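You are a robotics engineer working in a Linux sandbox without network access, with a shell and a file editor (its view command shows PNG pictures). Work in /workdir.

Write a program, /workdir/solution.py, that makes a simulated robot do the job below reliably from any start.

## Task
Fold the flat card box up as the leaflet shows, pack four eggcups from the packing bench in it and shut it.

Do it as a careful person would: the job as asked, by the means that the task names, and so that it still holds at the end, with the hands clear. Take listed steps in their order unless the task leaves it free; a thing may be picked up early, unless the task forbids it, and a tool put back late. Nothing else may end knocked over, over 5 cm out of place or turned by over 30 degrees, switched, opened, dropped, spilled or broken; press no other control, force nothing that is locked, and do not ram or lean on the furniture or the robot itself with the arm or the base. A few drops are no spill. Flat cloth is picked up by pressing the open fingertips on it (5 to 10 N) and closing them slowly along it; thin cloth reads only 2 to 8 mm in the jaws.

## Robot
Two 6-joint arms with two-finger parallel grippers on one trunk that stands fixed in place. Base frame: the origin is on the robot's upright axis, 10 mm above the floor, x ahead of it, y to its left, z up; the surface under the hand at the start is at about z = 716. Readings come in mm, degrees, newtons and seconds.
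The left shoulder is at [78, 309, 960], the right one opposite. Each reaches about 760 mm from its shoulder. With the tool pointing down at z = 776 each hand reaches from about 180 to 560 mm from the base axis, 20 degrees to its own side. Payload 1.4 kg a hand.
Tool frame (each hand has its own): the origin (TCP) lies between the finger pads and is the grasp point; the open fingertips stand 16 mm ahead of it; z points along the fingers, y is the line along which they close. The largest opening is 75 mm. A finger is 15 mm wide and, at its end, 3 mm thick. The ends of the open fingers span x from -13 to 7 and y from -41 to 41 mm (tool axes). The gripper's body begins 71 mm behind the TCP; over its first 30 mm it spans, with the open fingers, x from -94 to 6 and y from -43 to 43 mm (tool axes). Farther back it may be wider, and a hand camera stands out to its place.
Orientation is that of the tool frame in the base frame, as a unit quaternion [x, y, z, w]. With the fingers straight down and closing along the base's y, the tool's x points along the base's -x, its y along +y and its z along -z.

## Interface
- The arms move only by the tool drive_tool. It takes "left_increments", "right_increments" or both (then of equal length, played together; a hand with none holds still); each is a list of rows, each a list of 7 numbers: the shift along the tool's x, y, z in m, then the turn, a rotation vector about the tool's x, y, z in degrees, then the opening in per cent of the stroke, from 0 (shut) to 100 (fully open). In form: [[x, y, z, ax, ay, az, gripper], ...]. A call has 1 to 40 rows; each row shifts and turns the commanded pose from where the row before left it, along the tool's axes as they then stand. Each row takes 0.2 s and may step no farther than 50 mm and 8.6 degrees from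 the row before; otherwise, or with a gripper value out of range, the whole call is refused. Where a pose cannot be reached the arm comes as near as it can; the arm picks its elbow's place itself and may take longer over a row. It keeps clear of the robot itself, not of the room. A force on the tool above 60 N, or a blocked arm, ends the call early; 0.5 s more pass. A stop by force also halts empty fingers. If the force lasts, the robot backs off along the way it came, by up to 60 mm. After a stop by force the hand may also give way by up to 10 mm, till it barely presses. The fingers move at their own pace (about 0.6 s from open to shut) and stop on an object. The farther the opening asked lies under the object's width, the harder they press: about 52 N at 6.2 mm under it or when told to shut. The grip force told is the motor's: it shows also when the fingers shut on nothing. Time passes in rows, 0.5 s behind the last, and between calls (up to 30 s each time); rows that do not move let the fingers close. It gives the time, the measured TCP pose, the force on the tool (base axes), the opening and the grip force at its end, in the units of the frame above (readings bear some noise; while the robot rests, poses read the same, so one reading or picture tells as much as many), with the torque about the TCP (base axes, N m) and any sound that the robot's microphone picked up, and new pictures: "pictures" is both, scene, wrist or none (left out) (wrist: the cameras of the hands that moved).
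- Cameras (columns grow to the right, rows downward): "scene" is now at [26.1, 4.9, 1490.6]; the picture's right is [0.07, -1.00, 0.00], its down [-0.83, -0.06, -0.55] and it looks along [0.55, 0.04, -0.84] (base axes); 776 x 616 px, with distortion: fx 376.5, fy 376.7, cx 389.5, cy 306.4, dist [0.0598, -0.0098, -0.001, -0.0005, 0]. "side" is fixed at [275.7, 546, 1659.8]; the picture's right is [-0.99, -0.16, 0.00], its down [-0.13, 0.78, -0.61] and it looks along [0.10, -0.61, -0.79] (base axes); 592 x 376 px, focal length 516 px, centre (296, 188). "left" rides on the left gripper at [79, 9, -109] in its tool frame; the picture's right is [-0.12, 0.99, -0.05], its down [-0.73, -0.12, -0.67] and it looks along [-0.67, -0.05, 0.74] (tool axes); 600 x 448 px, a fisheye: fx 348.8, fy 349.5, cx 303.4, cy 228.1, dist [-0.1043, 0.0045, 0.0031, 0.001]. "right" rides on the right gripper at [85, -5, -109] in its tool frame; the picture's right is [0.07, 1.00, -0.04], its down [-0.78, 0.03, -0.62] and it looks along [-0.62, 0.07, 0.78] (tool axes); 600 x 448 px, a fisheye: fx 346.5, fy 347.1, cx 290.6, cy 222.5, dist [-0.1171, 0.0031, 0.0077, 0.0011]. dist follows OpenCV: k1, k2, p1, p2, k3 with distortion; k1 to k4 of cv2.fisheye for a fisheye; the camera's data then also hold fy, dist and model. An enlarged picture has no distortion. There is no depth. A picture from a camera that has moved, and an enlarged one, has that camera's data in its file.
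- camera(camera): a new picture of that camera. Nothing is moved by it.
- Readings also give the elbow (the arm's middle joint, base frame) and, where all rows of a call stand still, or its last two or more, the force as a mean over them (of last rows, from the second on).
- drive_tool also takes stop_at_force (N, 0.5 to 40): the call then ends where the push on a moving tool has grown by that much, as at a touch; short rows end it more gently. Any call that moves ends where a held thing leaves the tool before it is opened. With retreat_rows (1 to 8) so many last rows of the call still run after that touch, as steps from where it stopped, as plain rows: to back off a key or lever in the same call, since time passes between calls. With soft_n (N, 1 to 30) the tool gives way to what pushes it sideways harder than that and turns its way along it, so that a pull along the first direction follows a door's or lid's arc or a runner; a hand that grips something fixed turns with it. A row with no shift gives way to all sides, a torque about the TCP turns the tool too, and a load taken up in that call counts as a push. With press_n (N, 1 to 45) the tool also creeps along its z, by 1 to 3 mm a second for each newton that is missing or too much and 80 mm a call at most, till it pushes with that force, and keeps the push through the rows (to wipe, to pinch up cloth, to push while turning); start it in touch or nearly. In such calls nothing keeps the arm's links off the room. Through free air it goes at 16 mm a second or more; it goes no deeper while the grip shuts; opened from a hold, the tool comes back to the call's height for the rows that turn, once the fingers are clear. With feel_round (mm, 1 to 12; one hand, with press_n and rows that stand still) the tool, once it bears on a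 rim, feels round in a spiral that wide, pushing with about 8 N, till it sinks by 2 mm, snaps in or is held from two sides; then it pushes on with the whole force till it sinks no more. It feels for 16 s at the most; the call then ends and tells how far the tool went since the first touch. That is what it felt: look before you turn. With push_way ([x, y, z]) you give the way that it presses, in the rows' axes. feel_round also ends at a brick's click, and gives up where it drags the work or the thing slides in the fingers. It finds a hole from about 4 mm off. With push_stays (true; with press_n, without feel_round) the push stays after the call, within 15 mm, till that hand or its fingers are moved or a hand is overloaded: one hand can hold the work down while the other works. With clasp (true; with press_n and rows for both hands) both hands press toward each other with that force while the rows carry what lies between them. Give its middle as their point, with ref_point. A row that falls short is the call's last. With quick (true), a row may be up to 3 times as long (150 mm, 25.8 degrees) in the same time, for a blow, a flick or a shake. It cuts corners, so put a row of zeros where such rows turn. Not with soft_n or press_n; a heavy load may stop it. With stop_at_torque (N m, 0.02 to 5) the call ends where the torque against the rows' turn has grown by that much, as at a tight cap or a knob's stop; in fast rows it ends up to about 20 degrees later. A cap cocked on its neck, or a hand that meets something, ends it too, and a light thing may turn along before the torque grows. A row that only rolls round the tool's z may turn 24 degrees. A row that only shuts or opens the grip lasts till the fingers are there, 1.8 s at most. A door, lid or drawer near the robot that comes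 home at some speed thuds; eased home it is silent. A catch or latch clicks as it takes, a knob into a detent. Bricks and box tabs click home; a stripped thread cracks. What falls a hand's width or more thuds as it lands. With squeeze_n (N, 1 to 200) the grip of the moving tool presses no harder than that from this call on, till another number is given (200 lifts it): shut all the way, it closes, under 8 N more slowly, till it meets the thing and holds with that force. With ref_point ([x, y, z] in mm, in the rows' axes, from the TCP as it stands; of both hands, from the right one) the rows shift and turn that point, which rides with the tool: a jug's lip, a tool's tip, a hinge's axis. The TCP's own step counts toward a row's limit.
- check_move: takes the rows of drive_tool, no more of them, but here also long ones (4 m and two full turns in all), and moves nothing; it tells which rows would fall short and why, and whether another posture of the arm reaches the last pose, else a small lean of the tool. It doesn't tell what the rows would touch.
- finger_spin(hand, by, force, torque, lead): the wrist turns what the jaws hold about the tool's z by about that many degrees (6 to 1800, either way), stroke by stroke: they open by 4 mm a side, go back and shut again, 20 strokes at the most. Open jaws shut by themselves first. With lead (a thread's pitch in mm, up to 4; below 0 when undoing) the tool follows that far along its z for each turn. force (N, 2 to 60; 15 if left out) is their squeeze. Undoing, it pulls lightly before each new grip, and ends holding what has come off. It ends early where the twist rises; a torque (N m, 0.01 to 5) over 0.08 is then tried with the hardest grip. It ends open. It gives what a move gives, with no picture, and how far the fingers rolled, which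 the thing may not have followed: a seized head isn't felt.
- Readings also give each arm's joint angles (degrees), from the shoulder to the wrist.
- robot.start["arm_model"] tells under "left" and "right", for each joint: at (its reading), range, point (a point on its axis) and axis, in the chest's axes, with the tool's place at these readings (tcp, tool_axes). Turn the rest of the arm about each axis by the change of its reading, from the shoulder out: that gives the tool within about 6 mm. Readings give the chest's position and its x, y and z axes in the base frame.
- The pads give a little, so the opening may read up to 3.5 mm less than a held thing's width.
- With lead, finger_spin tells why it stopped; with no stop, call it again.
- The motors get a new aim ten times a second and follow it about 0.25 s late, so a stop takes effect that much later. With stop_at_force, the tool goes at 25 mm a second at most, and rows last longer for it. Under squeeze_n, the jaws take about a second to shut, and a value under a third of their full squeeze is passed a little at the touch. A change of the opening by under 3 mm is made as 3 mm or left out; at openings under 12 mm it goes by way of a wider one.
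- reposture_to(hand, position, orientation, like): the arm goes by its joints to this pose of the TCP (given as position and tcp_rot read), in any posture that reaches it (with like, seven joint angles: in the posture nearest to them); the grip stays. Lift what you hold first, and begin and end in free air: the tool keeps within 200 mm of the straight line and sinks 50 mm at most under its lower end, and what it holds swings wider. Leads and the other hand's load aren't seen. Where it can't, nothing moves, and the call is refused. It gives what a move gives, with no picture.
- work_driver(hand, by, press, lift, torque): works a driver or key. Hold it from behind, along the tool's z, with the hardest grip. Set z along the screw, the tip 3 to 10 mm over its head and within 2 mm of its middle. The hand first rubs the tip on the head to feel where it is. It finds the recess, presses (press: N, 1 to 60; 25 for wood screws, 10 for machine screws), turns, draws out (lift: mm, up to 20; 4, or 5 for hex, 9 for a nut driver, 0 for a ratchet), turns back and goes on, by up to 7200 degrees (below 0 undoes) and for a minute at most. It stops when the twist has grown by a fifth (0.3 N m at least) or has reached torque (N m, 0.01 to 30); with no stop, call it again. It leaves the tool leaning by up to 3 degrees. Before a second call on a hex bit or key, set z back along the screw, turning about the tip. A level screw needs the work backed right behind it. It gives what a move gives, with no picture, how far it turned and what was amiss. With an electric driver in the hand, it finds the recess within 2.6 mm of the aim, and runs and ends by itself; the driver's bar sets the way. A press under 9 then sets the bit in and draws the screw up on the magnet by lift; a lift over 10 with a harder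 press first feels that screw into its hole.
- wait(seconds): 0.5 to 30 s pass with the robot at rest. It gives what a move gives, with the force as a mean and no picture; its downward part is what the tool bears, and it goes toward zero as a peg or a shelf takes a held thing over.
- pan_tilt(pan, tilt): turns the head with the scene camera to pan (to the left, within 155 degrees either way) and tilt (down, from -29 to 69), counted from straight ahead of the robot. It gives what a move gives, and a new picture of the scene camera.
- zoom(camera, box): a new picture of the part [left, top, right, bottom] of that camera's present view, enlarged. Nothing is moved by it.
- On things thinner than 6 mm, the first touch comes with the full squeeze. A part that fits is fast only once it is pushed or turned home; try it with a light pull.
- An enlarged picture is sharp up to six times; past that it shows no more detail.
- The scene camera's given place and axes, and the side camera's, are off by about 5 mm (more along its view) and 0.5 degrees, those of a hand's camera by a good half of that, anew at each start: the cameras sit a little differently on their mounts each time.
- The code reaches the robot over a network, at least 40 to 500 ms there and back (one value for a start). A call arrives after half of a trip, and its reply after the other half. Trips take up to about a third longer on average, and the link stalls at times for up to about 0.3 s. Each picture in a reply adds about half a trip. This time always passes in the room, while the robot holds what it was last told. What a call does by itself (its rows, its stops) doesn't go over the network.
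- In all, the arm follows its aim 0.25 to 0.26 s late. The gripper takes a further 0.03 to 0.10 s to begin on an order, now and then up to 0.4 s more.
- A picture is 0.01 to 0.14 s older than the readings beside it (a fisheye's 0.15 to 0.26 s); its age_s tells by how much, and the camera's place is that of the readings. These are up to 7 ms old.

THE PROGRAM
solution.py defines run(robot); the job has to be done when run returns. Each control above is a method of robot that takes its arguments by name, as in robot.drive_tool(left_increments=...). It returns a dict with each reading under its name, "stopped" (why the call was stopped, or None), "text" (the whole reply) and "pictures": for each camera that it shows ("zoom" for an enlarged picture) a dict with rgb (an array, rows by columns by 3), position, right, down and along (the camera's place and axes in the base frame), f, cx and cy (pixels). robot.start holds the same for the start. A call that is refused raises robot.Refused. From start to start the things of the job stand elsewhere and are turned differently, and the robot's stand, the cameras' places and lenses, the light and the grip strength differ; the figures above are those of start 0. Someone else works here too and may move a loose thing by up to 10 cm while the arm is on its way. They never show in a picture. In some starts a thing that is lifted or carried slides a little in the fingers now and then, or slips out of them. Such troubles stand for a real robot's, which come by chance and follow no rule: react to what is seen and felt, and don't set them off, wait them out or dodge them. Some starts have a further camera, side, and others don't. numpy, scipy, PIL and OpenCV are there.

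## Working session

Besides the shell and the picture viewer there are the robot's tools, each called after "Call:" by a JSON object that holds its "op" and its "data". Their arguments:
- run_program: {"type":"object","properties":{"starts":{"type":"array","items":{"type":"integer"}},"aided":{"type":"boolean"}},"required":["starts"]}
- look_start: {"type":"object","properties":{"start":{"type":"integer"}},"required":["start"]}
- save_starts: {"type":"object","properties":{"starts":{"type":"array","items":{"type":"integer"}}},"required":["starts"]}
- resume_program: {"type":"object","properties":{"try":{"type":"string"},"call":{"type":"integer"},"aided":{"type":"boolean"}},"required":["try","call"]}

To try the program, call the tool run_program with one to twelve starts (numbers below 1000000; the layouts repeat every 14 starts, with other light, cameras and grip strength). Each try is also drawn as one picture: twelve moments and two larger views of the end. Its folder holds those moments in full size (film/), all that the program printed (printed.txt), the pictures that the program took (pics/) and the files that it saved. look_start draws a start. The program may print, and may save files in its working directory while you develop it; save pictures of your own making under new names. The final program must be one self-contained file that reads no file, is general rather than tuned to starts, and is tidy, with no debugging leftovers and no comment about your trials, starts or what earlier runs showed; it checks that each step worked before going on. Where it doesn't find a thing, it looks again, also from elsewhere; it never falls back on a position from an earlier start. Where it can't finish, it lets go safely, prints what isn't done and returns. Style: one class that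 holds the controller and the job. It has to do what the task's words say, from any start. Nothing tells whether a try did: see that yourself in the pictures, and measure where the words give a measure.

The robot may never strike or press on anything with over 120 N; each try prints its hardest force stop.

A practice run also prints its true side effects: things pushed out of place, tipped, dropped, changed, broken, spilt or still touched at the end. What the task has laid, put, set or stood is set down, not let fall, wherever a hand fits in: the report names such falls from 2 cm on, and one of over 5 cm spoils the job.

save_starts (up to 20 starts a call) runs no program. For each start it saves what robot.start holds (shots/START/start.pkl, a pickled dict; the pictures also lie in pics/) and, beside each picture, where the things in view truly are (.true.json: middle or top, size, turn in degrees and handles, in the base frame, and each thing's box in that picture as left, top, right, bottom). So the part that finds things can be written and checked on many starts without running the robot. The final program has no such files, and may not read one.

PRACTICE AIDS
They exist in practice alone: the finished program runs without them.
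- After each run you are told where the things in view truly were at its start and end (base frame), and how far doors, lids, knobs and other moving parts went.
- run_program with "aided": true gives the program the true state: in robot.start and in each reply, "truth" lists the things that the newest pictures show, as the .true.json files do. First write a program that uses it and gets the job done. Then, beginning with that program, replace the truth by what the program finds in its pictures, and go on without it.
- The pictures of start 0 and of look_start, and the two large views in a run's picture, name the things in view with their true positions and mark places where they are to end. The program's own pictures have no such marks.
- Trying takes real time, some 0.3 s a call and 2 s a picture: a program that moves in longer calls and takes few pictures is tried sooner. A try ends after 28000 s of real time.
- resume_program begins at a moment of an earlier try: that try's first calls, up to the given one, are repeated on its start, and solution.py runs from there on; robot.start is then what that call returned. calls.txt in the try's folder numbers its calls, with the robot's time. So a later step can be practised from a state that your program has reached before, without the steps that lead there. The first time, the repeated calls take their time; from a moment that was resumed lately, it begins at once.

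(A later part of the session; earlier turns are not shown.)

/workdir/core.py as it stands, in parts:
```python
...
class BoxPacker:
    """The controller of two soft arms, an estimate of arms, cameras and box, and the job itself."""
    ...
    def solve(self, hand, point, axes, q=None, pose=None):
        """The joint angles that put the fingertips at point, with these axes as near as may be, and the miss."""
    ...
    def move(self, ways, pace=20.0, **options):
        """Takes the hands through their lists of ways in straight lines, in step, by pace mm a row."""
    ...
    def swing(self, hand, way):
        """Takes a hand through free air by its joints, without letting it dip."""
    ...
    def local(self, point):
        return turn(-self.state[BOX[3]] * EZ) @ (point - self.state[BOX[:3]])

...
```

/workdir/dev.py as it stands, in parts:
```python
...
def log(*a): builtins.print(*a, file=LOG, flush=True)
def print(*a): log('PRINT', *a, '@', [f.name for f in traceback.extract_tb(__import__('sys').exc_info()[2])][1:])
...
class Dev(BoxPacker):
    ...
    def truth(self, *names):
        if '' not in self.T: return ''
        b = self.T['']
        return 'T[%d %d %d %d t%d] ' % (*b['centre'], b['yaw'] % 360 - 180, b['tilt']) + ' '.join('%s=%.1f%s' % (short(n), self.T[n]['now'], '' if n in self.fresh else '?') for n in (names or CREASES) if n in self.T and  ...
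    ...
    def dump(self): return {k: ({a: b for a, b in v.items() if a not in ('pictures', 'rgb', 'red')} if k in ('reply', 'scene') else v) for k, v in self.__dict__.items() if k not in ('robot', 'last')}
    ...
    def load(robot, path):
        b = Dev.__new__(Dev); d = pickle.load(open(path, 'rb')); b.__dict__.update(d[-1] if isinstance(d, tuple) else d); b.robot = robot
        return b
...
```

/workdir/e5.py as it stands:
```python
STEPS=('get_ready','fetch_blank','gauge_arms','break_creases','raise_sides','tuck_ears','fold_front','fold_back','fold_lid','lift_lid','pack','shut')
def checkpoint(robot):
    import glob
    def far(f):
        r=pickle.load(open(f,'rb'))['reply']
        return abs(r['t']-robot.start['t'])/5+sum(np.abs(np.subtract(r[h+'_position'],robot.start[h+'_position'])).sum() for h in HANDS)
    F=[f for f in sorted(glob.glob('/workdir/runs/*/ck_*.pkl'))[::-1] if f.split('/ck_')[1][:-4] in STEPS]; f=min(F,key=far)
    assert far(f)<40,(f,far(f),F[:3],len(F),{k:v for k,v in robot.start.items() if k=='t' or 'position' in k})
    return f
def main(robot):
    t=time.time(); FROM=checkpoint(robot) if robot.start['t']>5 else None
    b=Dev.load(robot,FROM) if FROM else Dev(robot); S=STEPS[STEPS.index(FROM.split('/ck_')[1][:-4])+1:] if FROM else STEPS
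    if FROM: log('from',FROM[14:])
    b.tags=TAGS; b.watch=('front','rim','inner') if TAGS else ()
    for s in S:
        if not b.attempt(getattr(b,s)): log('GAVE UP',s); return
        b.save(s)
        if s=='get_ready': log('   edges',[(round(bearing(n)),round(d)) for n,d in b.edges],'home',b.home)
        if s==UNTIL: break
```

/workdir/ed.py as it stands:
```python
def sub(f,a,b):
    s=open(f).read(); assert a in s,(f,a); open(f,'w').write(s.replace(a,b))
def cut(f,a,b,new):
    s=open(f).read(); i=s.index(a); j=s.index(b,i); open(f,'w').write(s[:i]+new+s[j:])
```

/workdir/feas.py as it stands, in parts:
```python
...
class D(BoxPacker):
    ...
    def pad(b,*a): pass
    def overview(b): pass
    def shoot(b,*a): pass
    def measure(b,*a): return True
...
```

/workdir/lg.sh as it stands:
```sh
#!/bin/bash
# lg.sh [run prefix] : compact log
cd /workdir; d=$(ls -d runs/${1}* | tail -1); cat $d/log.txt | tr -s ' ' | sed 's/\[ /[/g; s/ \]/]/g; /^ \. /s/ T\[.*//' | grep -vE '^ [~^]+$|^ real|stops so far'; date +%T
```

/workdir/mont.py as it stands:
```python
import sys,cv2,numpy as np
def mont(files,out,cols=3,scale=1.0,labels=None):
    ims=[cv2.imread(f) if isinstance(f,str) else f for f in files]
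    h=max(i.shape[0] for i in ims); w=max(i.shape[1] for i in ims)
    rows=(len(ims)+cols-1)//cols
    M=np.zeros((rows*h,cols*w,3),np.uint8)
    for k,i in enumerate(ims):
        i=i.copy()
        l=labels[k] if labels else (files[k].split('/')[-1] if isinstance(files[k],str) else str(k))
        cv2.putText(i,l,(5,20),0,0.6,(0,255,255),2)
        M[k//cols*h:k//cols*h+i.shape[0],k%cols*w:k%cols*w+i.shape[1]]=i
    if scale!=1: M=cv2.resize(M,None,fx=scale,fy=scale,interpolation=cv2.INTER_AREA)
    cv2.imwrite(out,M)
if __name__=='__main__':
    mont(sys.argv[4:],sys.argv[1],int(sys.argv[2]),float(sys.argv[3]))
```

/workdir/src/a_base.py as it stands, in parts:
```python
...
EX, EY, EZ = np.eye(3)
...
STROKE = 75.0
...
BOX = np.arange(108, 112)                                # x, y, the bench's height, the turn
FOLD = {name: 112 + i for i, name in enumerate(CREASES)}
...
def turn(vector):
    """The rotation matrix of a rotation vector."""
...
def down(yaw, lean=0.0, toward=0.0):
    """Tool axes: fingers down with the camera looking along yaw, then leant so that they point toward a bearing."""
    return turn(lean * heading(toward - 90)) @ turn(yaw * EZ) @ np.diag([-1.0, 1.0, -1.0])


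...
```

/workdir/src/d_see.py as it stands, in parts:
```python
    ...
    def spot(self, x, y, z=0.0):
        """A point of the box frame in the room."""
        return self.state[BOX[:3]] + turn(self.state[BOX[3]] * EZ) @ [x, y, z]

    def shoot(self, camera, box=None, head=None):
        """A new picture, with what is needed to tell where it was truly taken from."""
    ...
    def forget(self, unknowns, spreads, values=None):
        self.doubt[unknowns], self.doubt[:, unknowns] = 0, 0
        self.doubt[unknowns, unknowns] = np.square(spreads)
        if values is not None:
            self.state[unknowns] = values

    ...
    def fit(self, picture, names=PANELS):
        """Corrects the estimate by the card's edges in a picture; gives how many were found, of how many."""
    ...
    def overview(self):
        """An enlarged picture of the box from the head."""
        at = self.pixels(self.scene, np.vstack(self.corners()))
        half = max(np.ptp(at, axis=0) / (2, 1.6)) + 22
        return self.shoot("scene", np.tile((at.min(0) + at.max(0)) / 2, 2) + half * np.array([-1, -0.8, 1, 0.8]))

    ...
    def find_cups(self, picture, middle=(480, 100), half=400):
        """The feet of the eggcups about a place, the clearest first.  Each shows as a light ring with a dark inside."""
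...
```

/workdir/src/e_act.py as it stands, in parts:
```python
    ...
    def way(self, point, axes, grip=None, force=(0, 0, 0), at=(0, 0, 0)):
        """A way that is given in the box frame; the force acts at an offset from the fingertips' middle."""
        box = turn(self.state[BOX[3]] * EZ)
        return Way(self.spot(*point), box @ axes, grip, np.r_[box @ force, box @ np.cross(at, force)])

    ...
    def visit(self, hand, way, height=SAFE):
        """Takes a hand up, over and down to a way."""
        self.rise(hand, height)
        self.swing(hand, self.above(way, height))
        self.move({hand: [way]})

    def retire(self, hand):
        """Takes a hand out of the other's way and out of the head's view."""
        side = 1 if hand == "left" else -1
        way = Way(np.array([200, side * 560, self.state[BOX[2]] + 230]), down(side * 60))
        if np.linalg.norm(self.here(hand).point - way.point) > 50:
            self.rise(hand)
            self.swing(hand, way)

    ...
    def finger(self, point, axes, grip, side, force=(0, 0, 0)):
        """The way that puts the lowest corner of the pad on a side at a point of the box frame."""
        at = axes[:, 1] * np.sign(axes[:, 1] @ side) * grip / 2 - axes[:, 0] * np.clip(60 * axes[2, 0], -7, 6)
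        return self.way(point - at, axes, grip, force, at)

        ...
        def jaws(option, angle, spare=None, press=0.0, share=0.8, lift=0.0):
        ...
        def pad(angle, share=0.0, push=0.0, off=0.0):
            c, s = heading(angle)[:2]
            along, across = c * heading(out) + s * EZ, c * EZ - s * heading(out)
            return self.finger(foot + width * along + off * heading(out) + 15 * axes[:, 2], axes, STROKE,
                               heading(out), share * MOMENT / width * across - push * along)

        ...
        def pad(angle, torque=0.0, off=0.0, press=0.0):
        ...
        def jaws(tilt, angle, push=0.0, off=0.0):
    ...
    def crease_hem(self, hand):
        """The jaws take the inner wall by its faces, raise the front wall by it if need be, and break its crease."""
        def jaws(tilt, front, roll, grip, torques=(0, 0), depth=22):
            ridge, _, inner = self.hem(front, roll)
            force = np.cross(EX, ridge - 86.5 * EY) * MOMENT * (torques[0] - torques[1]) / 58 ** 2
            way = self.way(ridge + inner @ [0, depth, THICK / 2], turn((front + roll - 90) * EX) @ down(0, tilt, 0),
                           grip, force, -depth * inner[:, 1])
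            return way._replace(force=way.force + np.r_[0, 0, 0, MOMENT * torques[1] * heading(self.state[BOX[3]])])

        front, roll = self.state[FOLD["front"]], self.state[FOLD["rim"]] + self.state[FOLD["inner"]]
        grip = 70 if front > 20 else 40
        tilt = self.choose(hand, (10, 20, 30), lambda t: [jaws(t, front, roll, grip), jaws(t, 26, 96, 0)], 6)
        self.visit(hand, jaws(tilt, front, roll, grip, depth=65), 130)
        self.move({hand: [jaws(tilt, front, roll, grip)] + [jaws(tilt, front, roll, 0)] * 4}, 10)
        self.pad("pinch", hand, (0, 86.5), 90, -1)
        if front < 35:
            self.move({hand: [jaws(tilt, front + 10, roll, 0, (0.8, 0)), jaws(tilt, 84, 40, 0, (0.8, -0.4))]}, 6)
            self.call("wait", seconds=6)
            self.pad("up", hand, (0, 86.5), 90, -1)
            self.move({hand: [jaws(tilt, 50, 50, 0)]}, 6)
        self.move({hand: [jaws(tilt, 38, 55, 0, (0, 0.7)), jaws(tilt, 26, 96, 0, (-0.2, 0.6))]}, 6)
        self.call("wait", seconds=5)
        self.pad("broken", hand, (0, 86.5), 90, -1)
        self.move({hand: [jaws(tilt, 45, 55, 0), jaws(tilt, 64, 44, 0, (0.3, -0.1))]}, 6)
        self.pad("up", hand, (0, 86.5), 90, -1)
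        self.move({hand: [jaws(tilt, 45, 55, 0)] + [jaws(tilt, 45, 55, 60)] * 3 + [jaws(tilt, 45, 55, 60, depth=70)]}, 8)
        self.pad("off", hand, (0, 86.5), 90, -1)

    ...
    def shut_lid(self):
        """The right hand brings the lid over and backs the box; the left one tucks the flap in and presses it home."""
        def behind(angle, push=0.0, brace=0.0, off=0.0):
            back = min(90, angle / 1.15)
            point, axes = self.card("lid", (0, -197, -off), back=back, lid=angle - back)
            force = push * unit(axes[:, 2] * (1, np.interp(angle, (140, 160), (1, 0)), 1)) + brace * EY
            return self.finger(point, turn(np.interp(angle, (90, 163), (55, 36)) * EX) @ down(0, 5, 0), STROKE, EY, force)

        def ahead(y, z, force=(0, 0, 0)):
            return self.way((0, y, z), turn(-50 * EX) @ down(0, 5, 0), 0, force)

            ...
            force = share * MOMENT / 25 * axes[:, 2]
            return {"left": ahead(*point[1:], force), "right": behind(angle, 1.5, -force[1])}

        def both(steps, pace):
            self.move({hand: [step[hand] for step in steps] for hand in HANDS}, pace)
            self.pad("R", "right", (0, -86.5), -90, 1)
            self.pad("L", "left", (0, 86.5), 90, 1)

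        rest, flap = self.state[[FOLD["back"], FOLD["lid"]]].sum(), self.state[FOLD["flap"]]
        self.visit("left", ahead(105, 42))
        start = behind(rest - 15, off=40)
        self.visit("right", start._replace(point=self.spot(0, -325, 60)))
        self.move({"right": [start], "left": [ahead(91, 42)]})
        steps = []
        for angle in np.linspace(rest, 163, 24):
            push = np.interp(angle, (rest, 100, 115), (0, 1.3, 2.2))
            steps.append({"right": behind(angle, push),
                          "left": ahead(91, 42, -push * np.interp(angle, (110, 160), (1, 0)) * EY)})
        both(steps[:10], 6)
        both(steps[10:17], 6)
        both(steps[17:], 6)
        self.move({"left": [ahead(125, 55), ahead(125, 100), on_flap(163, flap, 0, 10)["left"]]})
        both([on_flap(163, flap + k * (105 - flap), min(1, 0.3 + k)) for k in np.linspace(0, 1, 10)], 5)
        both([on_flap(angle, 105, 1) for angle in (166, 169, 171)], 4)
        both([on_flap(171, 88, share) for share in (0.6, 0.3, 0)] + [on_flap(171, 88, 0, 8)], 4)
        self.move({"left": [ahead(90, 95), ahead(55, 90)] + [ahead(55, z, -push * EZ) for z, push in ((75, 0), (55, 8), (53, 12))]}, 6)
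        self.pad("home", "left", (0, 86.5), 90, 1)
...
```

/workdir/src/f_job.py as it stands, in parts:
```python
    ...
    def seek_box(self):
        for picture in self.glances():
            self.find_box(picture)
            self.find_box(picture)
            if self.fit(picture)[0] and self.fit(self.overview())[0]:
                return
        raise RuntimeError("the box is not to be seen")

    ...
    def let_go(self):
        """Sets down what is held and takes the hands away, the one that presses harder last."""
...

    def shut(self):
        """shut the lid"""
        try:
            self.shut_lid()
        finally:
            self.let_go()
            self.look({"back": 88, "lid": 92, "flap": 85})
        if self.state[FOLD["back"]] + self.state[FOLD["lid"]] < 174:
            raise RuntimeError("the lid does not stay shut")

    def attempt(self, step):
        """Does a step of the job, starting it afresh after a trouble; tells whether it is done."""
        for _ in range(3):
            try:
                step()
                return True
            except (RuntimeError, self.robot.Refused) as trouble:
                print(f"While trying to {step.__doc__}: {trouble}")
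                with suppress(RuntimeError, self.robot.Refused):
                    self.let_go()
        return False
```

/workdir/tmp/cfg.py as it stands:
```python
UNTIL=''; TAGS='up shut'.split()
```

```bash
cd /workdir && ./lg.sh 072 | awk '/checkpoint pack/{f=1} f' | cut -c1-170; ls runs/072*/film | tail -4; ./py mont.py tmp/a.jpg 2 0.7 $(ls runs/072*/p*_scene.jpg | tail -2)
```

```text
== checkpoint pack call 654 t 1739.5 T[436 -10 732 0 t0] front=89.6? rim=78.2? inner=100.8? back=33.0? lid=4.7? flap=61.8 FS=88.8? FFE=89.6? FBE=85.9? FW=96.3? NS=89.3? N
 >> 660 stopped in row 9 (right hand): the force on the tool passed its limit at 60 N (the readings are from after the stop); the commanded pose is now the measured one
665 LOOK s159/282 [432.6 -8.4 -0.5] err [-3.4 1.6 -0.5] back=91() lid=86() flap=74(62) 
PRINT While trying to shut the lid: a move was cut short: stopped in row 9 (right hand): the force on the tool passed its limit at 60 N (the readings are from after the s
 . 671 R u -3.0 v 0 z 21.5 Fu 0.9 Fv -0.0 Fz -2.1 g 75.0 0
 . 671 L u 7.3 v 2 z 38.2 Fu -1.1 Fv -0.0 Fz -0.2 g 0.0 42
 . 672 R u -0.9 v 1 z 24.1 Fu 0.9 Fv -0.1 Fz -1.6 g 75.0 0
 . 672 L u 7.3 v 2 z 38.2 Fu -1.1 Fv -0.0 Fz -0.2 g 0.0 43
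 . 673 R u 0.7 v 1 z 27.8 Fu 1.2 Fv -0.2 Fz -1.0 g 75.0 0
 . 673 L u 7.3 v 2 z 38.2 Fu -1.1 Fv -0.0 Fz -0.2 g 0.0 42
 . 675 R u -3.9 v -2 z 29.7 Fu -3.1 Fv -0.2 Fz 0.6 g 75.0 0
 . 675 L u -20.3 v 4 z 75.0 Fu -3.6 Fv 0.1 Fz 0.5 g 0.0 43
 . 676 R u -4.9 v -2 z 28.4 Fu -4.7 Fv 0.9 Fz -1.0 g 75.0 0
 . 676 L u -24.1 v 3 z 64.5 Fu -3.1 Fv -0.2 Fz -0.1 g 0.0 43
 . 677 R u -3.5 v -1 z 22.3 Fu 1.1 Fv 0.0 Fz -1.6 g 75.0 0
 . 677 L u 0.9 v 2 z 57.3 Fu 0.1 Fv -0.1 Fz -0.7 g 0.0 43
 . 678 home u -27.8 v 0 z 50.0 Fu -1.5 Fv -0.5 Fz -11.6 g 0.0 43
683 LOOK s165/288 [430.5 -5.4 0.1] err [-4.5 1.6 0.1] back=88() lid=90() flap=69() 
== checkpoint shut call 683 t 1820.6 T[435 -7 732 0 t0] front=89.6? rim=78.2? inner=100.8? back=88.0? lid=94.6? flap=85.2? FS=89.7? FFE=89.6? FBE=90.2? FW=95.4? NS=89.3? 
02:15:10
08_1199s.png
09_1359s.png
10_1585s.png
11_1821s.png
```

View /workdir/tmp/a.jpg

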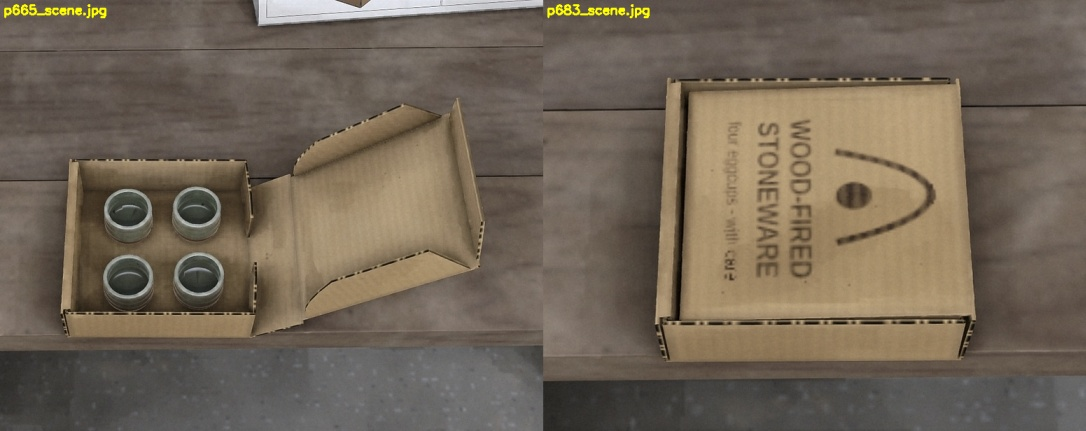

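```bash
cd /workdir && cat > tmp/ed1.py <<'EOF'
from ed import *
f='src/e_act.py'
sub(f,'jaws(tilt, 84, 40, 0, (0.8, -0.4))','jaws(tilt, 84, 26, 0, (0.8, -0.6))')
sub(f,'''            return self.finger(point, turn(np.interp(angle, (90, 163), (55, 36)) * EX) @ down(0, 5, 0), STROKE, EY, force)
''','''            return self.finger(point, turn(np.interp(angle, (90, 163), (55, 36)) * EX) @ down(0, 5, 0),
                               np.clip(1.2 * (point[2] - 12), 0, STROKE), EY, force)
''')
sub(f,'def behind(angle, push=0.0, brace=0.0, off=0.0):','def behind(angle, push=0.0, brace=0.0):')
sub(f,'(0, -197, -off), back=back','(0, -197, 0), back=back')
cut(f,'        rest, flap = self.state[[FOLD["back"]','        self.move({"right": [start]','''        rest, flap = min(self.state[[FOLD["back"], FOLD["lid"]]].sum(), 80), min(self.state[FOLD["flap"]], 62)
        self.visit("left", ahead(105, 42))
        start = behind(rest - 12)
        self.visit("right", start._replace(point=np.r_[self.spot(0, -340)[:2], start.point[2]]))
''')
f='src/f_job.py'
cut(f,'    def shut(self)','    def attempt','''    def gauge_lid(self):
        """Finds how far the lid has come over, whichever way it has sprung."""
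        self.let_go()
        picture, state, doubt, fits = self.overview(), self.state, self.doubt, []
        for folds in ((33, 4, 60), (48, 25, 60), (50, 50, 60), (70, 55, 60), (88, 65, 60), (88, 82, 80), (88, 94, 85)):
            self.state, self.doubt = state.copy(), doubt.copy()
            self.forget([FOLD["back"], FOLD["lid"], FOLD["flap"]], 5, folds)
            self.forget(BOX[[0, 1, 3]], (8, 8, 3))
            found, sought = self.fit(picture)
            fits.append((found - 0.4 * sought, self.state, self.doubt))
            log("   lid", folds, found, sought, self.state[[FOLD["back"], FOLD["lid"], FOLD["flap"]]])  # DEV
        _, self.state, self.doubt = max(fits, key=lambda fit: fit[0])
        return self.state[FOLD["back"]] + self.state[FOLD["lid"]]

    def shut(self):
        """shut the lid"""
        if self.gauge_lid() < 177:
            self.shut_lid()
            if self.gauge_lid() < 177:
                raise RuntimeError("the lid does not stay shut")

''')
EOF
./py tmp/ed1.py; cat > e7.py <<'EOF'
def main(robot):
    b=Dev.load(robot,checkpoint(robot)); pad=b.pad
    for stop in (3,6,99):
        n=[0]
        def p(tag,*a):
            pad(tag,*a); n[0]+=tag=='L'
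            if n[0]==stop: raise RuntimeError('abort')
        b.pad=p; D=b.dump; b.dump=lambda: {k:v for k,v in Dev.dump(b).items() if k not in ('pad','dump')}
        try: b.shut_lid()
        except RuntimeError as e: log(e)
        r=b.gauge_lid(); b.swing('left',b.way((0,230,230),down(-90),75)); b.shoot('left'); log('RESULT',r,b.truth('back','lid','flap')); b.retire('left')
EOF
echo "UNTIL=''; TAGS=()" > tmp/cfg.py; ./build.sh "e4.py tmp/cfg.py e5.py e7.py"
```

```text
(no output)
```

Call:
{"op": "resume_program", "data": {"try": "072_start13", "call": 654, "aided": true}}

```text
start 13: the program ran to its end; ended at 1915 s after 59 calls; force stops 0; side effects: none; picture: runs/073_start13/film.png
truly, at the start (base frame, mm): flat card box middle [487.0, -184.0, 732.0], turned -170.0 degrees; eggcup middle [511.0, 118.0, 747.0], turned 149.0 degrees; flat card box inside top [487.0, -185.0, 733.0], turned -170.0 degrees; eggcup middle [407.0, 168.0, 747.0], turned 98.0 degrees; eggcup middle [422.0, 57.0, 747.0], turned 38.0 degrees; eggcup middle [669.0, 100.0, 747.0], turned -159.0 degrees; flat card box right front ear middle [362.0, -92.0, 732.0], turned to -0.0 degrees (shut 90.0, open 0.0); flat card box right side middle [381.0, -203.0, 732.0], turned to 0.0 degrees (shut 90.0, open 0.0); flat card box front wall middle [467.0, -73.0, 732.0], turned to -0.0 degrees (shut 90.0, open 0.0); flat card box wall top middle [462.0, -45.0, 732.0], turned to -0.0 degrees (shut 90.0, open 0.0); flat card box inner wall middle [457.0, -17.0, 732.0], turned to -0.0 degrees (shut 90.0, open 0.0); flat card box right back ear middle [401.0, -313.0, 732.0], turned to 0.0 degrees (shut 90.0, open 0.0); flat card box left front ear middle [572.0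, -54.0, 732.0], turned to -0.0 degrees (shut 90.0, open 0.0); flat card box back wall middle [507.0, -294.0, 732.0], turned to -0.0 degrees (shut 90.0, open 0.0); flat card box left side middle [592.0, -165.0, 732.0], turned to -0.0 degrees (shut 90.0, open 0.0); flat card box right lid wing middle [431.0, -420.0, 732.0], turned to 0.0 degrees (shut 90.0, open 0.0)
truly, at the end (base frame, mm): flat card box middle [443.0, 26.0, 732.0], turned -178.0 degrees; eggcup middle [409.0, -17.0, 750.0], turned 167.0 degrees; flat card box inside top [443.0, 24.0, 733.0], turned -178.0 degrees; eggcup middle [483.0, -12.0, 750.0], turned 70.0 degrees; eggcup middle [405.0, 52.0, 750.0], turned 10.0 degrees; eggcup middle [479.0, 57.0, 750.0], turned 143.0 degrees; paperweight middle [418.0, 745.0, 776.0], turned -36.0 degrees; folded green t-shirt middle [389.0, 785.0, 760.0]; folded green t-shirt middle [391.0, 776.0, 740.0]
truly, parts that move: flat card box right front ear turns from 90 (shut) to 0 (open) degrees: -0 at the start, -0 to 90.5 on the way, 89.6 at the end; flat card box right side turns from 90 (shut) to 0 (open) degrees: 0 at the start, 0 to 91.5 on the way, 91.5 at the end; flat card box front wall turns from 90 (shut) to 0 (open) degrees: -0 at the start, -0 to 90.6 on the way, 89.6 at the end; flat card box wall top turns from 90 (shut) to 0 (open) degrees: -0 at the start, -0 to 79.5 on the way, 77.9 at the end; flat card box inner wall turns from 90 (shut) to 0 (open) degrees: -0 at the start, -0 to 126.2 on the way, 101.2 at the end; flat card box right back ear turns from 90 (shut) to 0 (open) degrees: 0 at the start, 0 to 110.9 on the way, 88.3 at the end; flat card box left front ear turns from 90 (shut) to 0 (open) degrees: -0 at the start, -0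 to 90 on the way, 89.6 at the end; flat card box back wall turns from 90 (shut) to 0 (open) degrees: -0 at the start, -0.9 to 90.5 on the way, 49 at the end
```

```bash
cd /workdir && ./lg.sh 073 | grep -v ' [RL] u' | cut -c1-170; ./py mont.py tmp/a.jpg 3 0.5 $(ls runs/073*/p*_scene.jpg) $(ls runs/073*/p*_left.jpg)
```

```text
abort
 lid (33, 4, 60) 0 283 [33. 4. 60.]
 lid (48, 25, 60) 127 283 [50.8 31.1 59.8]
 lid (50, 50, 60) 141 251 [48.6 43.6 59.2]
 lid (70, 55, 60) 0 274 [70. 55. 60.]
 lid (88, 65, 60) 0 238 [88. 65. 60.]
 lid (88, 82, 80) 133 279 [91.6 85.2 74.4]
 lid (88, 94, 85) 112 260 [85.3 92.1 85.]
RESULT 92.11701536547434 T[436 -8 732 0 t0] back=78.7? lid=57.3? flap=42.2
abort
 lid (33, 4, 60) 0 215 [33. 4. 60.]
 lid (48, 25, 60) 0 286 [48. 25. 60.]
 lid (50, 50, 60) 120 250 [51.4 40.2 58.7]
 lid (70, 55, 60) 0 272 [70. 55. 60.]
 lid (88, 65, 60) 0 229 [88. 65. 60.]
 lid (88, 82, 80) 0 258 [88. 82. 80.]
 lid (88, 94, 85) 93 221 [90.9 89.4 85.]
RESULT 91.62927354258713 T[440 9 732 1 t0] back=76.0? lid=55.8? flap=42.0
 . 705 home u -18.5 v 6 z 42.0 Fu -2.7 Fv -0.4 Fz -10.2 g 0.0 41
 lid (33, 4, 60) 0 220 [33. 4. 60.]
 lid (48, 25, 60) 0 284 [48. 25. 60.]
 lid (50, 50, 60) 114 249 [48.1 43.9 58.4]
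 lid (70, 55, 60) 0 273 [70. 55. 60.]
 lid (88, 65, 60) 0 238 [88. 65. 60.]
 lid (88, 82, 80) 0 260 [88. 82. 80.]
 lid (88, 94, 85) 92 220 [90.3 90.1 85.]
RESULT 92.04450675091738 T[443 26 732 2 t0] back=49.0? lid=42.9? flap=54.5
02:32:30
```

View /workdir/tmp/a.jpg

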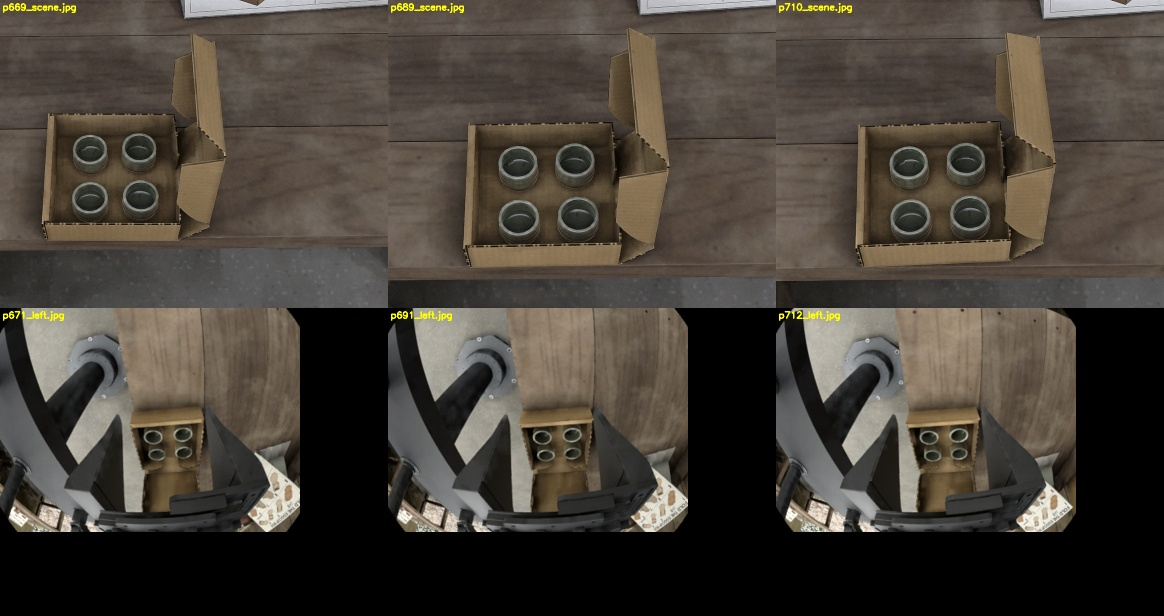

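```bash
cd /workdir && ./lg.sh 073 | grep ' [RL] u' | cut -c4-60 | sed 's/ g .*//' | paste - -; grep -o 'flat card box [a-z ]* turns[^;]*' runs/073*/*.txt | head -0; ls runs/073_start13 | grep -v '^[pmt][0-9]'; ls runs | grep -E '^05[5-9]'; ./py mont.py tmp/a.jpg 4 0.42 runs/073*/film/0[2-9]*.png
```

```text
660 R u 58.3 v -0 z 48.6 Fu -0.8 Fv 0.2 Fz -0.1	660 L u 3.4 v 5 z 39.5 Fu -0.5 Fv -0.0 Fz 0.2
661 R u 19.5 v -2 z 45.7 Fu -1.5 Fv -0.5 Fz -0.9	661 L u 1.3 v 4 z 40.4 Fu -0.2 Fv 0.4 Fz 0.3
662 R u 4.5 v -2 z 24.5 Fu -0.5 Fv -0.0 Fz -2.3	662 L u 3.4 v 3 z 39.9 Fu 0.6 Fv 0.5 Fz -0.0
678 R u 22.5 v -2 z 50.2 Fu 0.2 Fv -0.4 Fz 0.0	678 L u 1.4 v 5 z 41.0 Fu -0.7 Fv -0.2 Fz 0.7
679 R u 12.2 v -2 z 49.7 Fu -5.1 Fv 1.2 Fz -6.7	679 L u 3.3 v 4 z 40.0 Fu -0.4 Fv -0.1 Fz 0.6
680 R u 2.8 v -1 z 49.4 Fu -6.4 Fv 1.9 Fz -12.5	680 L u 6.7 v 3 z 39.1 Fu -0.7 Fv 0.1 Fz -0.1
682 R u -11.5 v -1 z 36.7 Fu -4.1 Fv 0.5 Fz -2.8	682 L u -14.5 v 7 z 67.3 Fu -4.6 Fv 0.0 Fz 1.3
683 R u -20.4 v -0 z 40.3 Fu -5.4 Fv 0.9 Fz -4.1	683 L u -22.7 v 7 z 61.8 Fu -3.2 Fv -0.4 Fz -0.1
684 R u -15.6 v 1 z 35.9 Fu 0.2 Fv 0.4 Fz -3.1	684 L u 2.1 v 4 z 53.6 Fu 0.3 Fv 0.1 Fz 0.0
698 R u 23.8 v -3 z 50.9 Fu 0.0 Fv -0.6 Fz -0.2	698 L u 1.0 v 5 z 42.1 Fu -0.8 Fv -0.3 Fz 0.5
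699 R u 14.3 v -3 z 50.2 Fu -5.4 Fv 1.1 Fz -7.0	699 L u 3.1 v 6 z 40.6 Fu -0.4 Fv -0.3 Fz 0.3
700 R u 0.8 v -1 z 53.0 Fu -6.1 Fv 1.9 Fz -12.4	700 L u 7.7 v 4 z 38.2 Fu -1.0 Fv -0.1 Fz 0.1
702 R u -11.7 v -2 z 38.6 Fu -4.4 Fv 0.8 Fz -3.0	702 L u -14.4 v 7 z 68.7 Fu -4.8 Fv 0.1 Fz 0.9
703 R u -20.0 v -1 z 41.7 Fu -5.7 Fv 1.0 Fz -4.4	703 L u -22.5 v 6 z 60.8 Fu -3.1 Fv -0.1 Fz -0.3
704 R u -15.2 v 0 z 36.5 Fu -0.5 Fv 0.9 Fz -3.8	704 L u 2.2 v 6 z 54.3 Fu -0.1 Fv -0.6 Fz -0.2
calls.txt
film
film.png
log.txt
pics
printed.txt
solution.py
055_start4
056_start4
057_start4
058_start1
058_start4
059_start1
```

View /workdir/tmp/a.jpg

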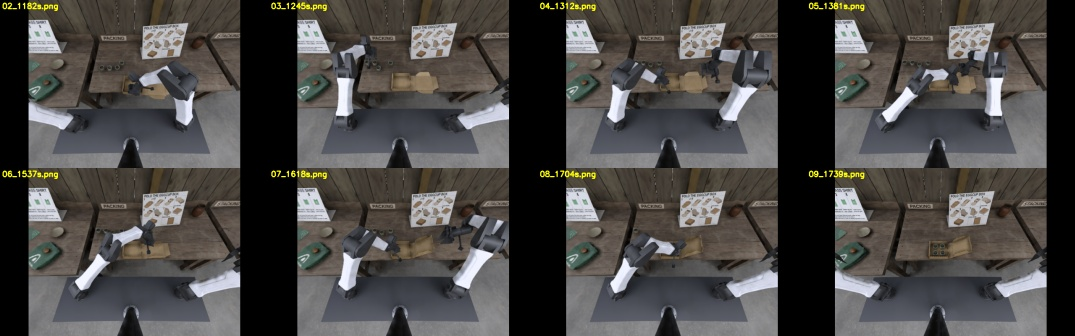

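```bash
cd /workdir && cat > a31.py <<'EOF'
import pickle
from core import *
np.set_printoptions(precision=0,suppress=True,linewidth=200)
b=BoxPacker.__new__(BoxPacker); b.__dict__.update(pickle.load(open('runs/072_start13/ck_pack.pkl','rb')))
for x,y,th in ((370,-5,0),(398,-20,-5),(398,15,5),(435,-15,0)):
    b.state[BOX[[0,1,3]]]=x,y,th
    for lean in (55,62,68):
        out=[]
        for tilt in (-10,5,20):
            w=b.way((0,-69,68),turn(lean*EX)@down(0,tilt,0),75); q,m=b.solve('right',*w[:2]); out.append((q,round(m,1)))
        print(x,y,lean,*['%s%s'%o for o in out])
print(b.model['right']['range'].T)
EOF
./py a31.py
```

```text
370 -5 55 [ 12.  46. 101.  33.  34.   7.]0.0 [ 11.  34. 124.  -3.  38.  27.]0.0 [ 13.  29. 142. -35.  47.  42.]0.0
370 -5 62 [ 10.  49. 101.  32.  27.   4.]0.0 [  9.  38. 125. -11.  31.  29.]0.0 [ 11.  35. 143. -47.  41.  47.]0.0
370 -5 68 [  9.  52. 101.  31.  21.   1.]0.0 [  8.  41. 127. -19.  25.  32.]0.0 [  9.  41. 144. -59.  36.  53.]0.0
398 -20 55 [  8.  46. 100.  31.  34.  10.]0.0 [  8.  35. 123.  -5.  39.  29.]0.0 [ 10.  30. 141. -36.  49.  44.]0.0
398 -20 62 [  7.  49. 101.  28.  27.   8.]0.0 [  7.  38. 125. -14.  32.  32.]0.0 [  8.  35. 142. -48.  43.  49.]0.0
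398 -20 68 [  6.  51. 101.  27.  21.   5.]0.0 [  5.  42. 126. -23.  26.  36.]0.0 [  7.  41. 143. -61.  38.  55.]0.0
398 15 55 [14. 56. 81. 47. 34.  2.]0.0 [ 13.  42. 108.   9.  37.  22.]0.0 [ 14.  35. 128. -25.  45.  38.]0.0
398 15 62 [13. 59. 81. 47. 27. -2.]0.0 [ 12.  45. 109.   3.  30.  24.]0.0 [ 13.  39. 130. -35.  38.  43.]0.0
398 15 68 [12. 61. 79. 49. 21. -6.]0.0 [ 11.  47. 111.  -5.  24.  27.]0.0 [ 11.  44. 130. -46.  33.  49.]0.0
435 -15 55 [ 9. 58. 76. 50. 34.  2.]0.0 [  8.  44. 104.  11.  37.  22.]0.0 [  9.  36. 125. -23.  45.  38.]0.0
435 -15 62 [ 7. 61. 76. 50. 27. -2.]0.0 [  7.  46. 106.   5.  30.  23.]0.0 [  7.  40. 127. -33.  38.  43.]0.0
435 -15 68 [ 6. 64. 74. 52. 21. -6.]0.0 [  5.  49. 107.  -2.  24.  26.]0.0 [  6.  44. 127. -44.  33.  49.]0.0
[[-148.  -88.   20.  -88.    2. -118.]
 [ 173.  118.  175.   88.  178.  118.]]
```

```bash
cd /workdir && sed -n '/def find_cups/,/def overview/p' src/d_see.py; cat > a32.py <<'EOF'
from v1 import *
for d,n in (('072_start13',665),('072_start13',683),('073_start13',669),('073_start13',710)):
    d='runs/'+d; b=BoxPacker.__new__(BoxPacker); b.__dict__.update(pickle.load(open(f'{d}/p{n}.pkl','rb'))[1]); p=picture(d,n)
    print(n,[b.local(c)[:2] for c in b.find_cups(p,b.spot(0,0),110)])
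EOF
./py a32.py
```

```text
    def find_cups(self, picture, middle=(480, 100), half=400):
        """The feet of the eggcups about a place, the clearest first.  Each shows as a light ring with a dark inside."""
        def shifted(image, by):
            return np.roll(image, -np.round(by[:2]).astype(int), (0, 1))

        corner = np.subtract(middle[:2], half)
        view = self.bench_map(picture, CUP_HEIGHT, corner, (2 * half, 2 * half), 1.0)
        light, rings = np.log(cv2.GaussianBlur(view[..., 1:].mean(2), (0, 0), 1.2) + 20), np.zeros((4, *view.shape[:2]))
        for out in map(heading, range(0, 360, 10)):
            ridge = np.clip(light - np.maximum(shifted(light, -6 * out) + 0.05, shifted(light, 5 * out)), -0.05, 0.2)
            rings += [shifted(ridge, radius * out) / (36 * 0.2) for radius in (20, 21.5, 23, 24.5)]
        score, cups = cv2.GaussianBlur(rings.max(0), (0, 0), 1), []
        while score.max() > 0.3:
            at = np.unravel_index(score.argmax(), score.shape)
            self.scores = getattr(self, "scores", []) + [score.max()]  # DEV
            cups.append(np.r_[corner + at, self.state[BOX[2]]])
            cv2.circle(score, (int(at[1]), int(at[0])), 40, 0, -1)
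        self.rest = score.max()  # DEV
        return cups

    def find_edge(self, picture, inward, middle, least):
        """The nearest strong, straight change of colour beyond the eggcups, as (inward normal, offset)."""
        light, edges = np.log(picture["rgb"] + 20.0), []
        for normal in map(heading, inward + np.arange(-15, 15.1, 1)):
            offsets = min(cup @ normal for cup in self.cups) - np.arange(10, 400, 2)
            along = np.cross(EZ, normal)
            points = (offsets[:, None, None] * normal + (middle @ along + np.arange(-200, 200, 4)[:, None]) * along
                      + self.state[BOX[2]] * EZ)
            strips = sample(light, self.pixels(picture, points)).reshape(len(offsets), 10, -1, 3).mean(2)
            sums = np.cumsum(np.nan_to_num(strips, nan=3), 0)
            steps = np.median(np.linalg.norm(sums[12:] - 2 * sums[6:-6] + sums[:-12], axis=2), 1) / 6
            edges += [(step, offset - middle @ normal, normal, offset) for step, offset in zip(steps, offsets[6:] - 1)]
        least = min(least, 0.8 * max(edge[0] for edge in edges))
        strong = [edge for edge in edges if edge[0] > least]
        nearest = max(edge[1] for edge in strong)
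        self.rest = max((edge for edge in strong if edge[1] > nearest - 20), key=lambda edge: edge[0])[0]  # DEV
        return max((edge for edge in strong if edge[1] > nearest - 20), key=lambda edge: edge[0])[2:]
665 [array([-35.2,  28.8]), array([-32.7, -36.2]), array([36.8, 30.3]), array([ 39.3, -35.7])]
683 []
669 [array([-35.2,  30.8]), array([37.8, 32.3]), array([ 40.2, -33.7]), array([-32.8, -34.2])]
710 [array([-31.1,  43.7]), array([ 45.5, -22. ]), array([42. , 46.1]), array([-27.5, -24.4])]
```

```bash
cd /workdir && cat > tmp/ed1.py <<'EOF'
from ed import *
f='src/e_act.py'
sub(f,'''            return self.finger(point, turn(np.interp(angle, (90, 163), (55, 36)) * EX) @ down(0, 5, 0),
                               np.clip(1.2 * (point[2] - 12), 0, STROKE), EY, force)
''','''            lean = np.interp(angle, (70, 110, 126, 145, 163), (55, 64, 63, 49, 37))   # the lower finger backs the wall
            return self.finger(point, turn(lean * EX) @ down(0, 5, 0), np.clip(1.2 * (point[2] - 12), 0, STROKE), EY, force)
''')
cut(f,'            push = np.interp(angle, (rest, 100','        both(steps[:10]','''            push, brace = np.interp(angle, (rest, 100, 115), (0, 1.3, 2.2)), np.interp(angle, (105, 120, 150, 163), (0, 1.5, 1.5, 0))
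            steps.append({"right": behind(angle, push, brace),
                          "left": ahead(91, 42, -(brace + push * np.interp(angle, (110, 160), (1, 0))) * EY)})
''')
f='src/f_job.py'
cut(f,'    def gauge_lid(self)','    def attempt','''    def is_shut(self):
        """Finds how far the lid has come over or sprung back; tells whether it is shut."""
        self.let_go()
        for _ in range(2):
            picture, state, doubt, fits = self.overview(), self.state, self.doubt, []
            in_sight = any(map(self.packed, self.find_cups(picture, self.spot(0, 0), 110)))
            for folds in [(33, 4, 60), (45, 22, 60), (50, 45, 60)] if in_sight else [(88, 80, 80), (88, 94, 85)]:
                self.state, self.doubt = state.copy(), doubt.copy()
                self.forget([FOLD["back"], FOLD["lid"], FOLD["flap"]], 5, folds)
                self.forget(BOX[[0, 1, 3]], (8, 8, 3))
                found, sought = self.fit(picture)
                fits.append((found / max(sought, 1), self.state, self.doubt))
                log("   lid", folds, found, sought, self.state[[FOLD["back"], FOLD["lid"], FOLD["flap"]]])  # DEV
            share, self.state, self.doubt = max(fits, key=lambda fit: fit[0])
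            if share:
                return self.state[FOLD["back"]] + self.state[FOLD["lid"]] > 173
            self.seek_box()
        raise RuntimeError("the lid is not to be seen")

    def shut(self):
        """shut the lid"""
        if not self.is_shut():
            self.shut_lid()
            if not self.is_shut():
                raise RuntimeError("the lid does not stay shut")

''')
sub('e7.py','(3,6,99)','(3,99)'); sub('e7.py','b.gauge_lid()','b.is_shut()')
sub('feas.py','    def overview(b): pass','    def overview(b): pass\n    def is_shut(b): b.k=getattr(b,"k",0)+1; return b.k>1')
EOF
./py tmp/ed1.py;  ./build.sh "e4.py tmp/cfg.py e5.py e7.py"; ./py feas.py 370,-5,0 435,-15,0 | sed 's/[a-z_]*:AIM[-0-9]* *//g'
```

```text
370.0 -5.0 0.0 prise:-4t prise:-4t 
435.0 -15.0 0.0
```

Call:
{"op": "resume_program", "data": {"try": "072_start13", "call": 654, "aided": true}}

```text
start 13: the program ran to its end; ended at 1855 s after 39 calls; force stops 0; side effects: none; picture: runs/074_start13/film.png
truly, at the start (base frame, mm): flat card box middle [487.0, -184.0, 732.0], turned -170.0 degrees; eggcup middle [511.0, 118.0, 747.0], turned 149.0 degrees; flat card box inside top [487.0, -185.0, 733.0], turned -170.0 degrees; eggcup middle [407.0, 168.0, 747.0], turned 98.0 degrees; eggcup middle [422.0, 57.0, 747.0], turned 38.0 degrees; eggcup middle [669.0, 100.0, 747.0], turned -159.0 degrees; flat card box right front ear middle [362.0, -92.0, 732.0], turned to -0.0 degrees (shut 90.0, open 0.0); flat card box right side middle [381.0, -203.0, 732.0], turned to 0.0 degrees (shut 90.0, open 0.0); flat card box front wall middle [467.0, -73.0, 732.0], turned to -0.0 degrees (shut 90.0, open 0.0); flat card box wall top middle [462.0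, -45.0, 732.0], turned to -0.0 degrees (shut 90.0, open 0.0); flat card box inner wall middle [457.0, -17.0, 732.0], turned to -0.0 degrees (shut 90.0, open 0.0); flat card box right back ear middle [401.0, -313.0, 732.0], turned to 0.0 degrees (shut 90.0, open 0.0); flat card box left front ear middle [572.0, -54.0, 732.0], turned to -0.0 degrees (shut 90.0, open 0.0); flat card box back wall middle [507.0, -294.0, 732.0], turned to -0.0 degrees (shut 90.0, open 0.0); flat card box left side middle [592.0, -165.0, 732.0], turned to -0.0 degrees (shut 90.0, open 0.0); flat card box right lid wing middle [431.0, -420.0, 732.0], turned to 0.0 degrees (shut 90.0, open 0.0)
truly, at the end (base frame, mm): flat card box middle [438.0, -5.0, 732.0], turned 180.0 degrees; eggcup middle [403.0, -43.0, 750.0], turned 165.0 degrees; flat card box inside top [437.0, -7.0, 733.0], turned 180.0 degrees; eggcup middle [476.0, -42.0, 750.0], turned 68.0 degrees; eggcup middle [401.0, 24.0, 750.0], turned 7.0 degrees; eggcup middle [474.0, 24.0, 750.0], turned 140.0 degrees; paperweight middle [418.0, 745.0, 776.0], turned -36.0 degrees; folded green t-shirt middle [389.0, 785.0, 760.0]; folded green t-shirt middle [391.0, 776.0, 740.0]
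truly, parts that move: flat card box right front ear turns from 90 (shut) to 0 (open) degrees: -0 at the start, -0 to 90 on the way, 89.6 at the end; flat card box right side turns from 90 (shut) to 0 (open) degrees: 0 at the start, 0 to 89.3 on the way, 89.3 at the end; flat card box front wall turns from 90 (shut) to 0 (open) degrees: -0 at the start, -0 to 90.5 on the way, 89.6 at the end; flat card box wall top turns from 90 (shut) to 0 (open) degrees: -0 at the start, -0 to 78.2 on the way, 77.7 at the end; flat card box inner wall turns from 90 (shut) to 0 (open) degrees: -0 at the start, -0 to 101.3 on the way, 101.3 at the end; flat card box right back ear turns from 90 (shut) to 0 (open) degrees: 0 at the start, 0 to 90.1 on the way, 89.5 at the end; flat card box left front ear turns from 90 (shut) to 0 (open) degrees: -0 at the start, -0 to -0 on the way, -0 at the end; flat card box back wall turns from 90 (shut) to 0 (open) degrees: -0 at the start, -0 to 90.5 on the way, 87.4 at the end
```

```bash
cd /workdir && ./lg.sh 074 | grep -v ' [RL] u' | cut -c1-170; ./lg.sh 074 | grep ' [RL] u' | cut -c4-60 | sed 's/ g .*//' | paste - -
```

```text
abort
 lid (33, 4, 60) 0 283 [33. 4. 60.]
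 lid (45, 22, 60) 128 286 [48.9 29.3 61.3]
 lid (50, 45, 60) 185 282 [48.9 38.6 50.2]
RESULT False T[436 -9 732 0 t0] back=80.1? lid=39.2 flap=46.1
 . 685 home u -28.4 v 4 z 56.6 Fu -2.0 Fv -0.6 Fz -13.3 g 0.0 40
 lid (33, 4, 60) 91 211 [33. 4. 60.]
 lid (45, 22, 60) 0 288 [45. 22. 60.]
 lid (50, 45, 60) 116 236 [50.7 45.3 59.]
RESULT False T[438 -5 732 0 t0] back=87.4? lid=55.4 flap=-1.3
02:37:16
660 R u 54.7 v 0 z 45.2 Fu -0.5 Fv 0.3 Fz 0.7	660 L u 3.0 v 4 z 40.7 Fu -0.5 Fv 0.2 Fz -0.1
661 R u -1.1 v -2 z 32.7 Fu -2.4 Fv -0.1 Fz -1.0	661 L u 0.1 v 4 z 40.7 Fu -1.3 Fv 0.3 Fz 0.4
662 R u 3.0 v -3 z 22.4 Fu -0.0 Fv 0.1 Fz -1.6	662 L u 3.5 v 4 z 39.2 Fu 0.6 Fv 0.2 Fz 0.5
678 R u 8.6 v -1 z 39.4 Fu -0.8 Fv -0.3 Fz 0.2	678 L u -0.3 v 5 z 41.6 Fu -0.9 Fv 0.2 Fz 0.3
679 R u -2.4 v -3 z 27.5 Fu -0.2 Fv -0.9 Fz 0.3	679 L u -0.4 v 5 z 41.7 Fu -0.7 Fv 0.1 Fz 0.3
680 R u 3.3 v -4 z 23.2 Fu 0.0 Fv 0.1 Fz -1.3	680 L u 3.8 v 6 z 38.7 Fu 0.6 Fv -0.2 Fz 0.7
682 R u -2.3 v -3 z 25.4 Fu -3.8 Fv 0.3 Fz 1.7	682 L u -7.9 v 6 z 71.9 Fu -9.1 Fv -1.2 Fz -2.0
683 R u -2.6 v -2 z 27.4 Fu -8.2 Fv 1.1 Fz -2.4	683 L u -7.8 v 5 z 68.8 Fu -12.2 Fv -2.9 Fz -5.0
684 R u -5.6 v -1 z 23.9 Fu -0.8 Fv 0.4 Fz -0.6	684 L u 1.3 v 3 z 62.4 Fu -0.3 Fv -0.3 Fz -0.8
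```

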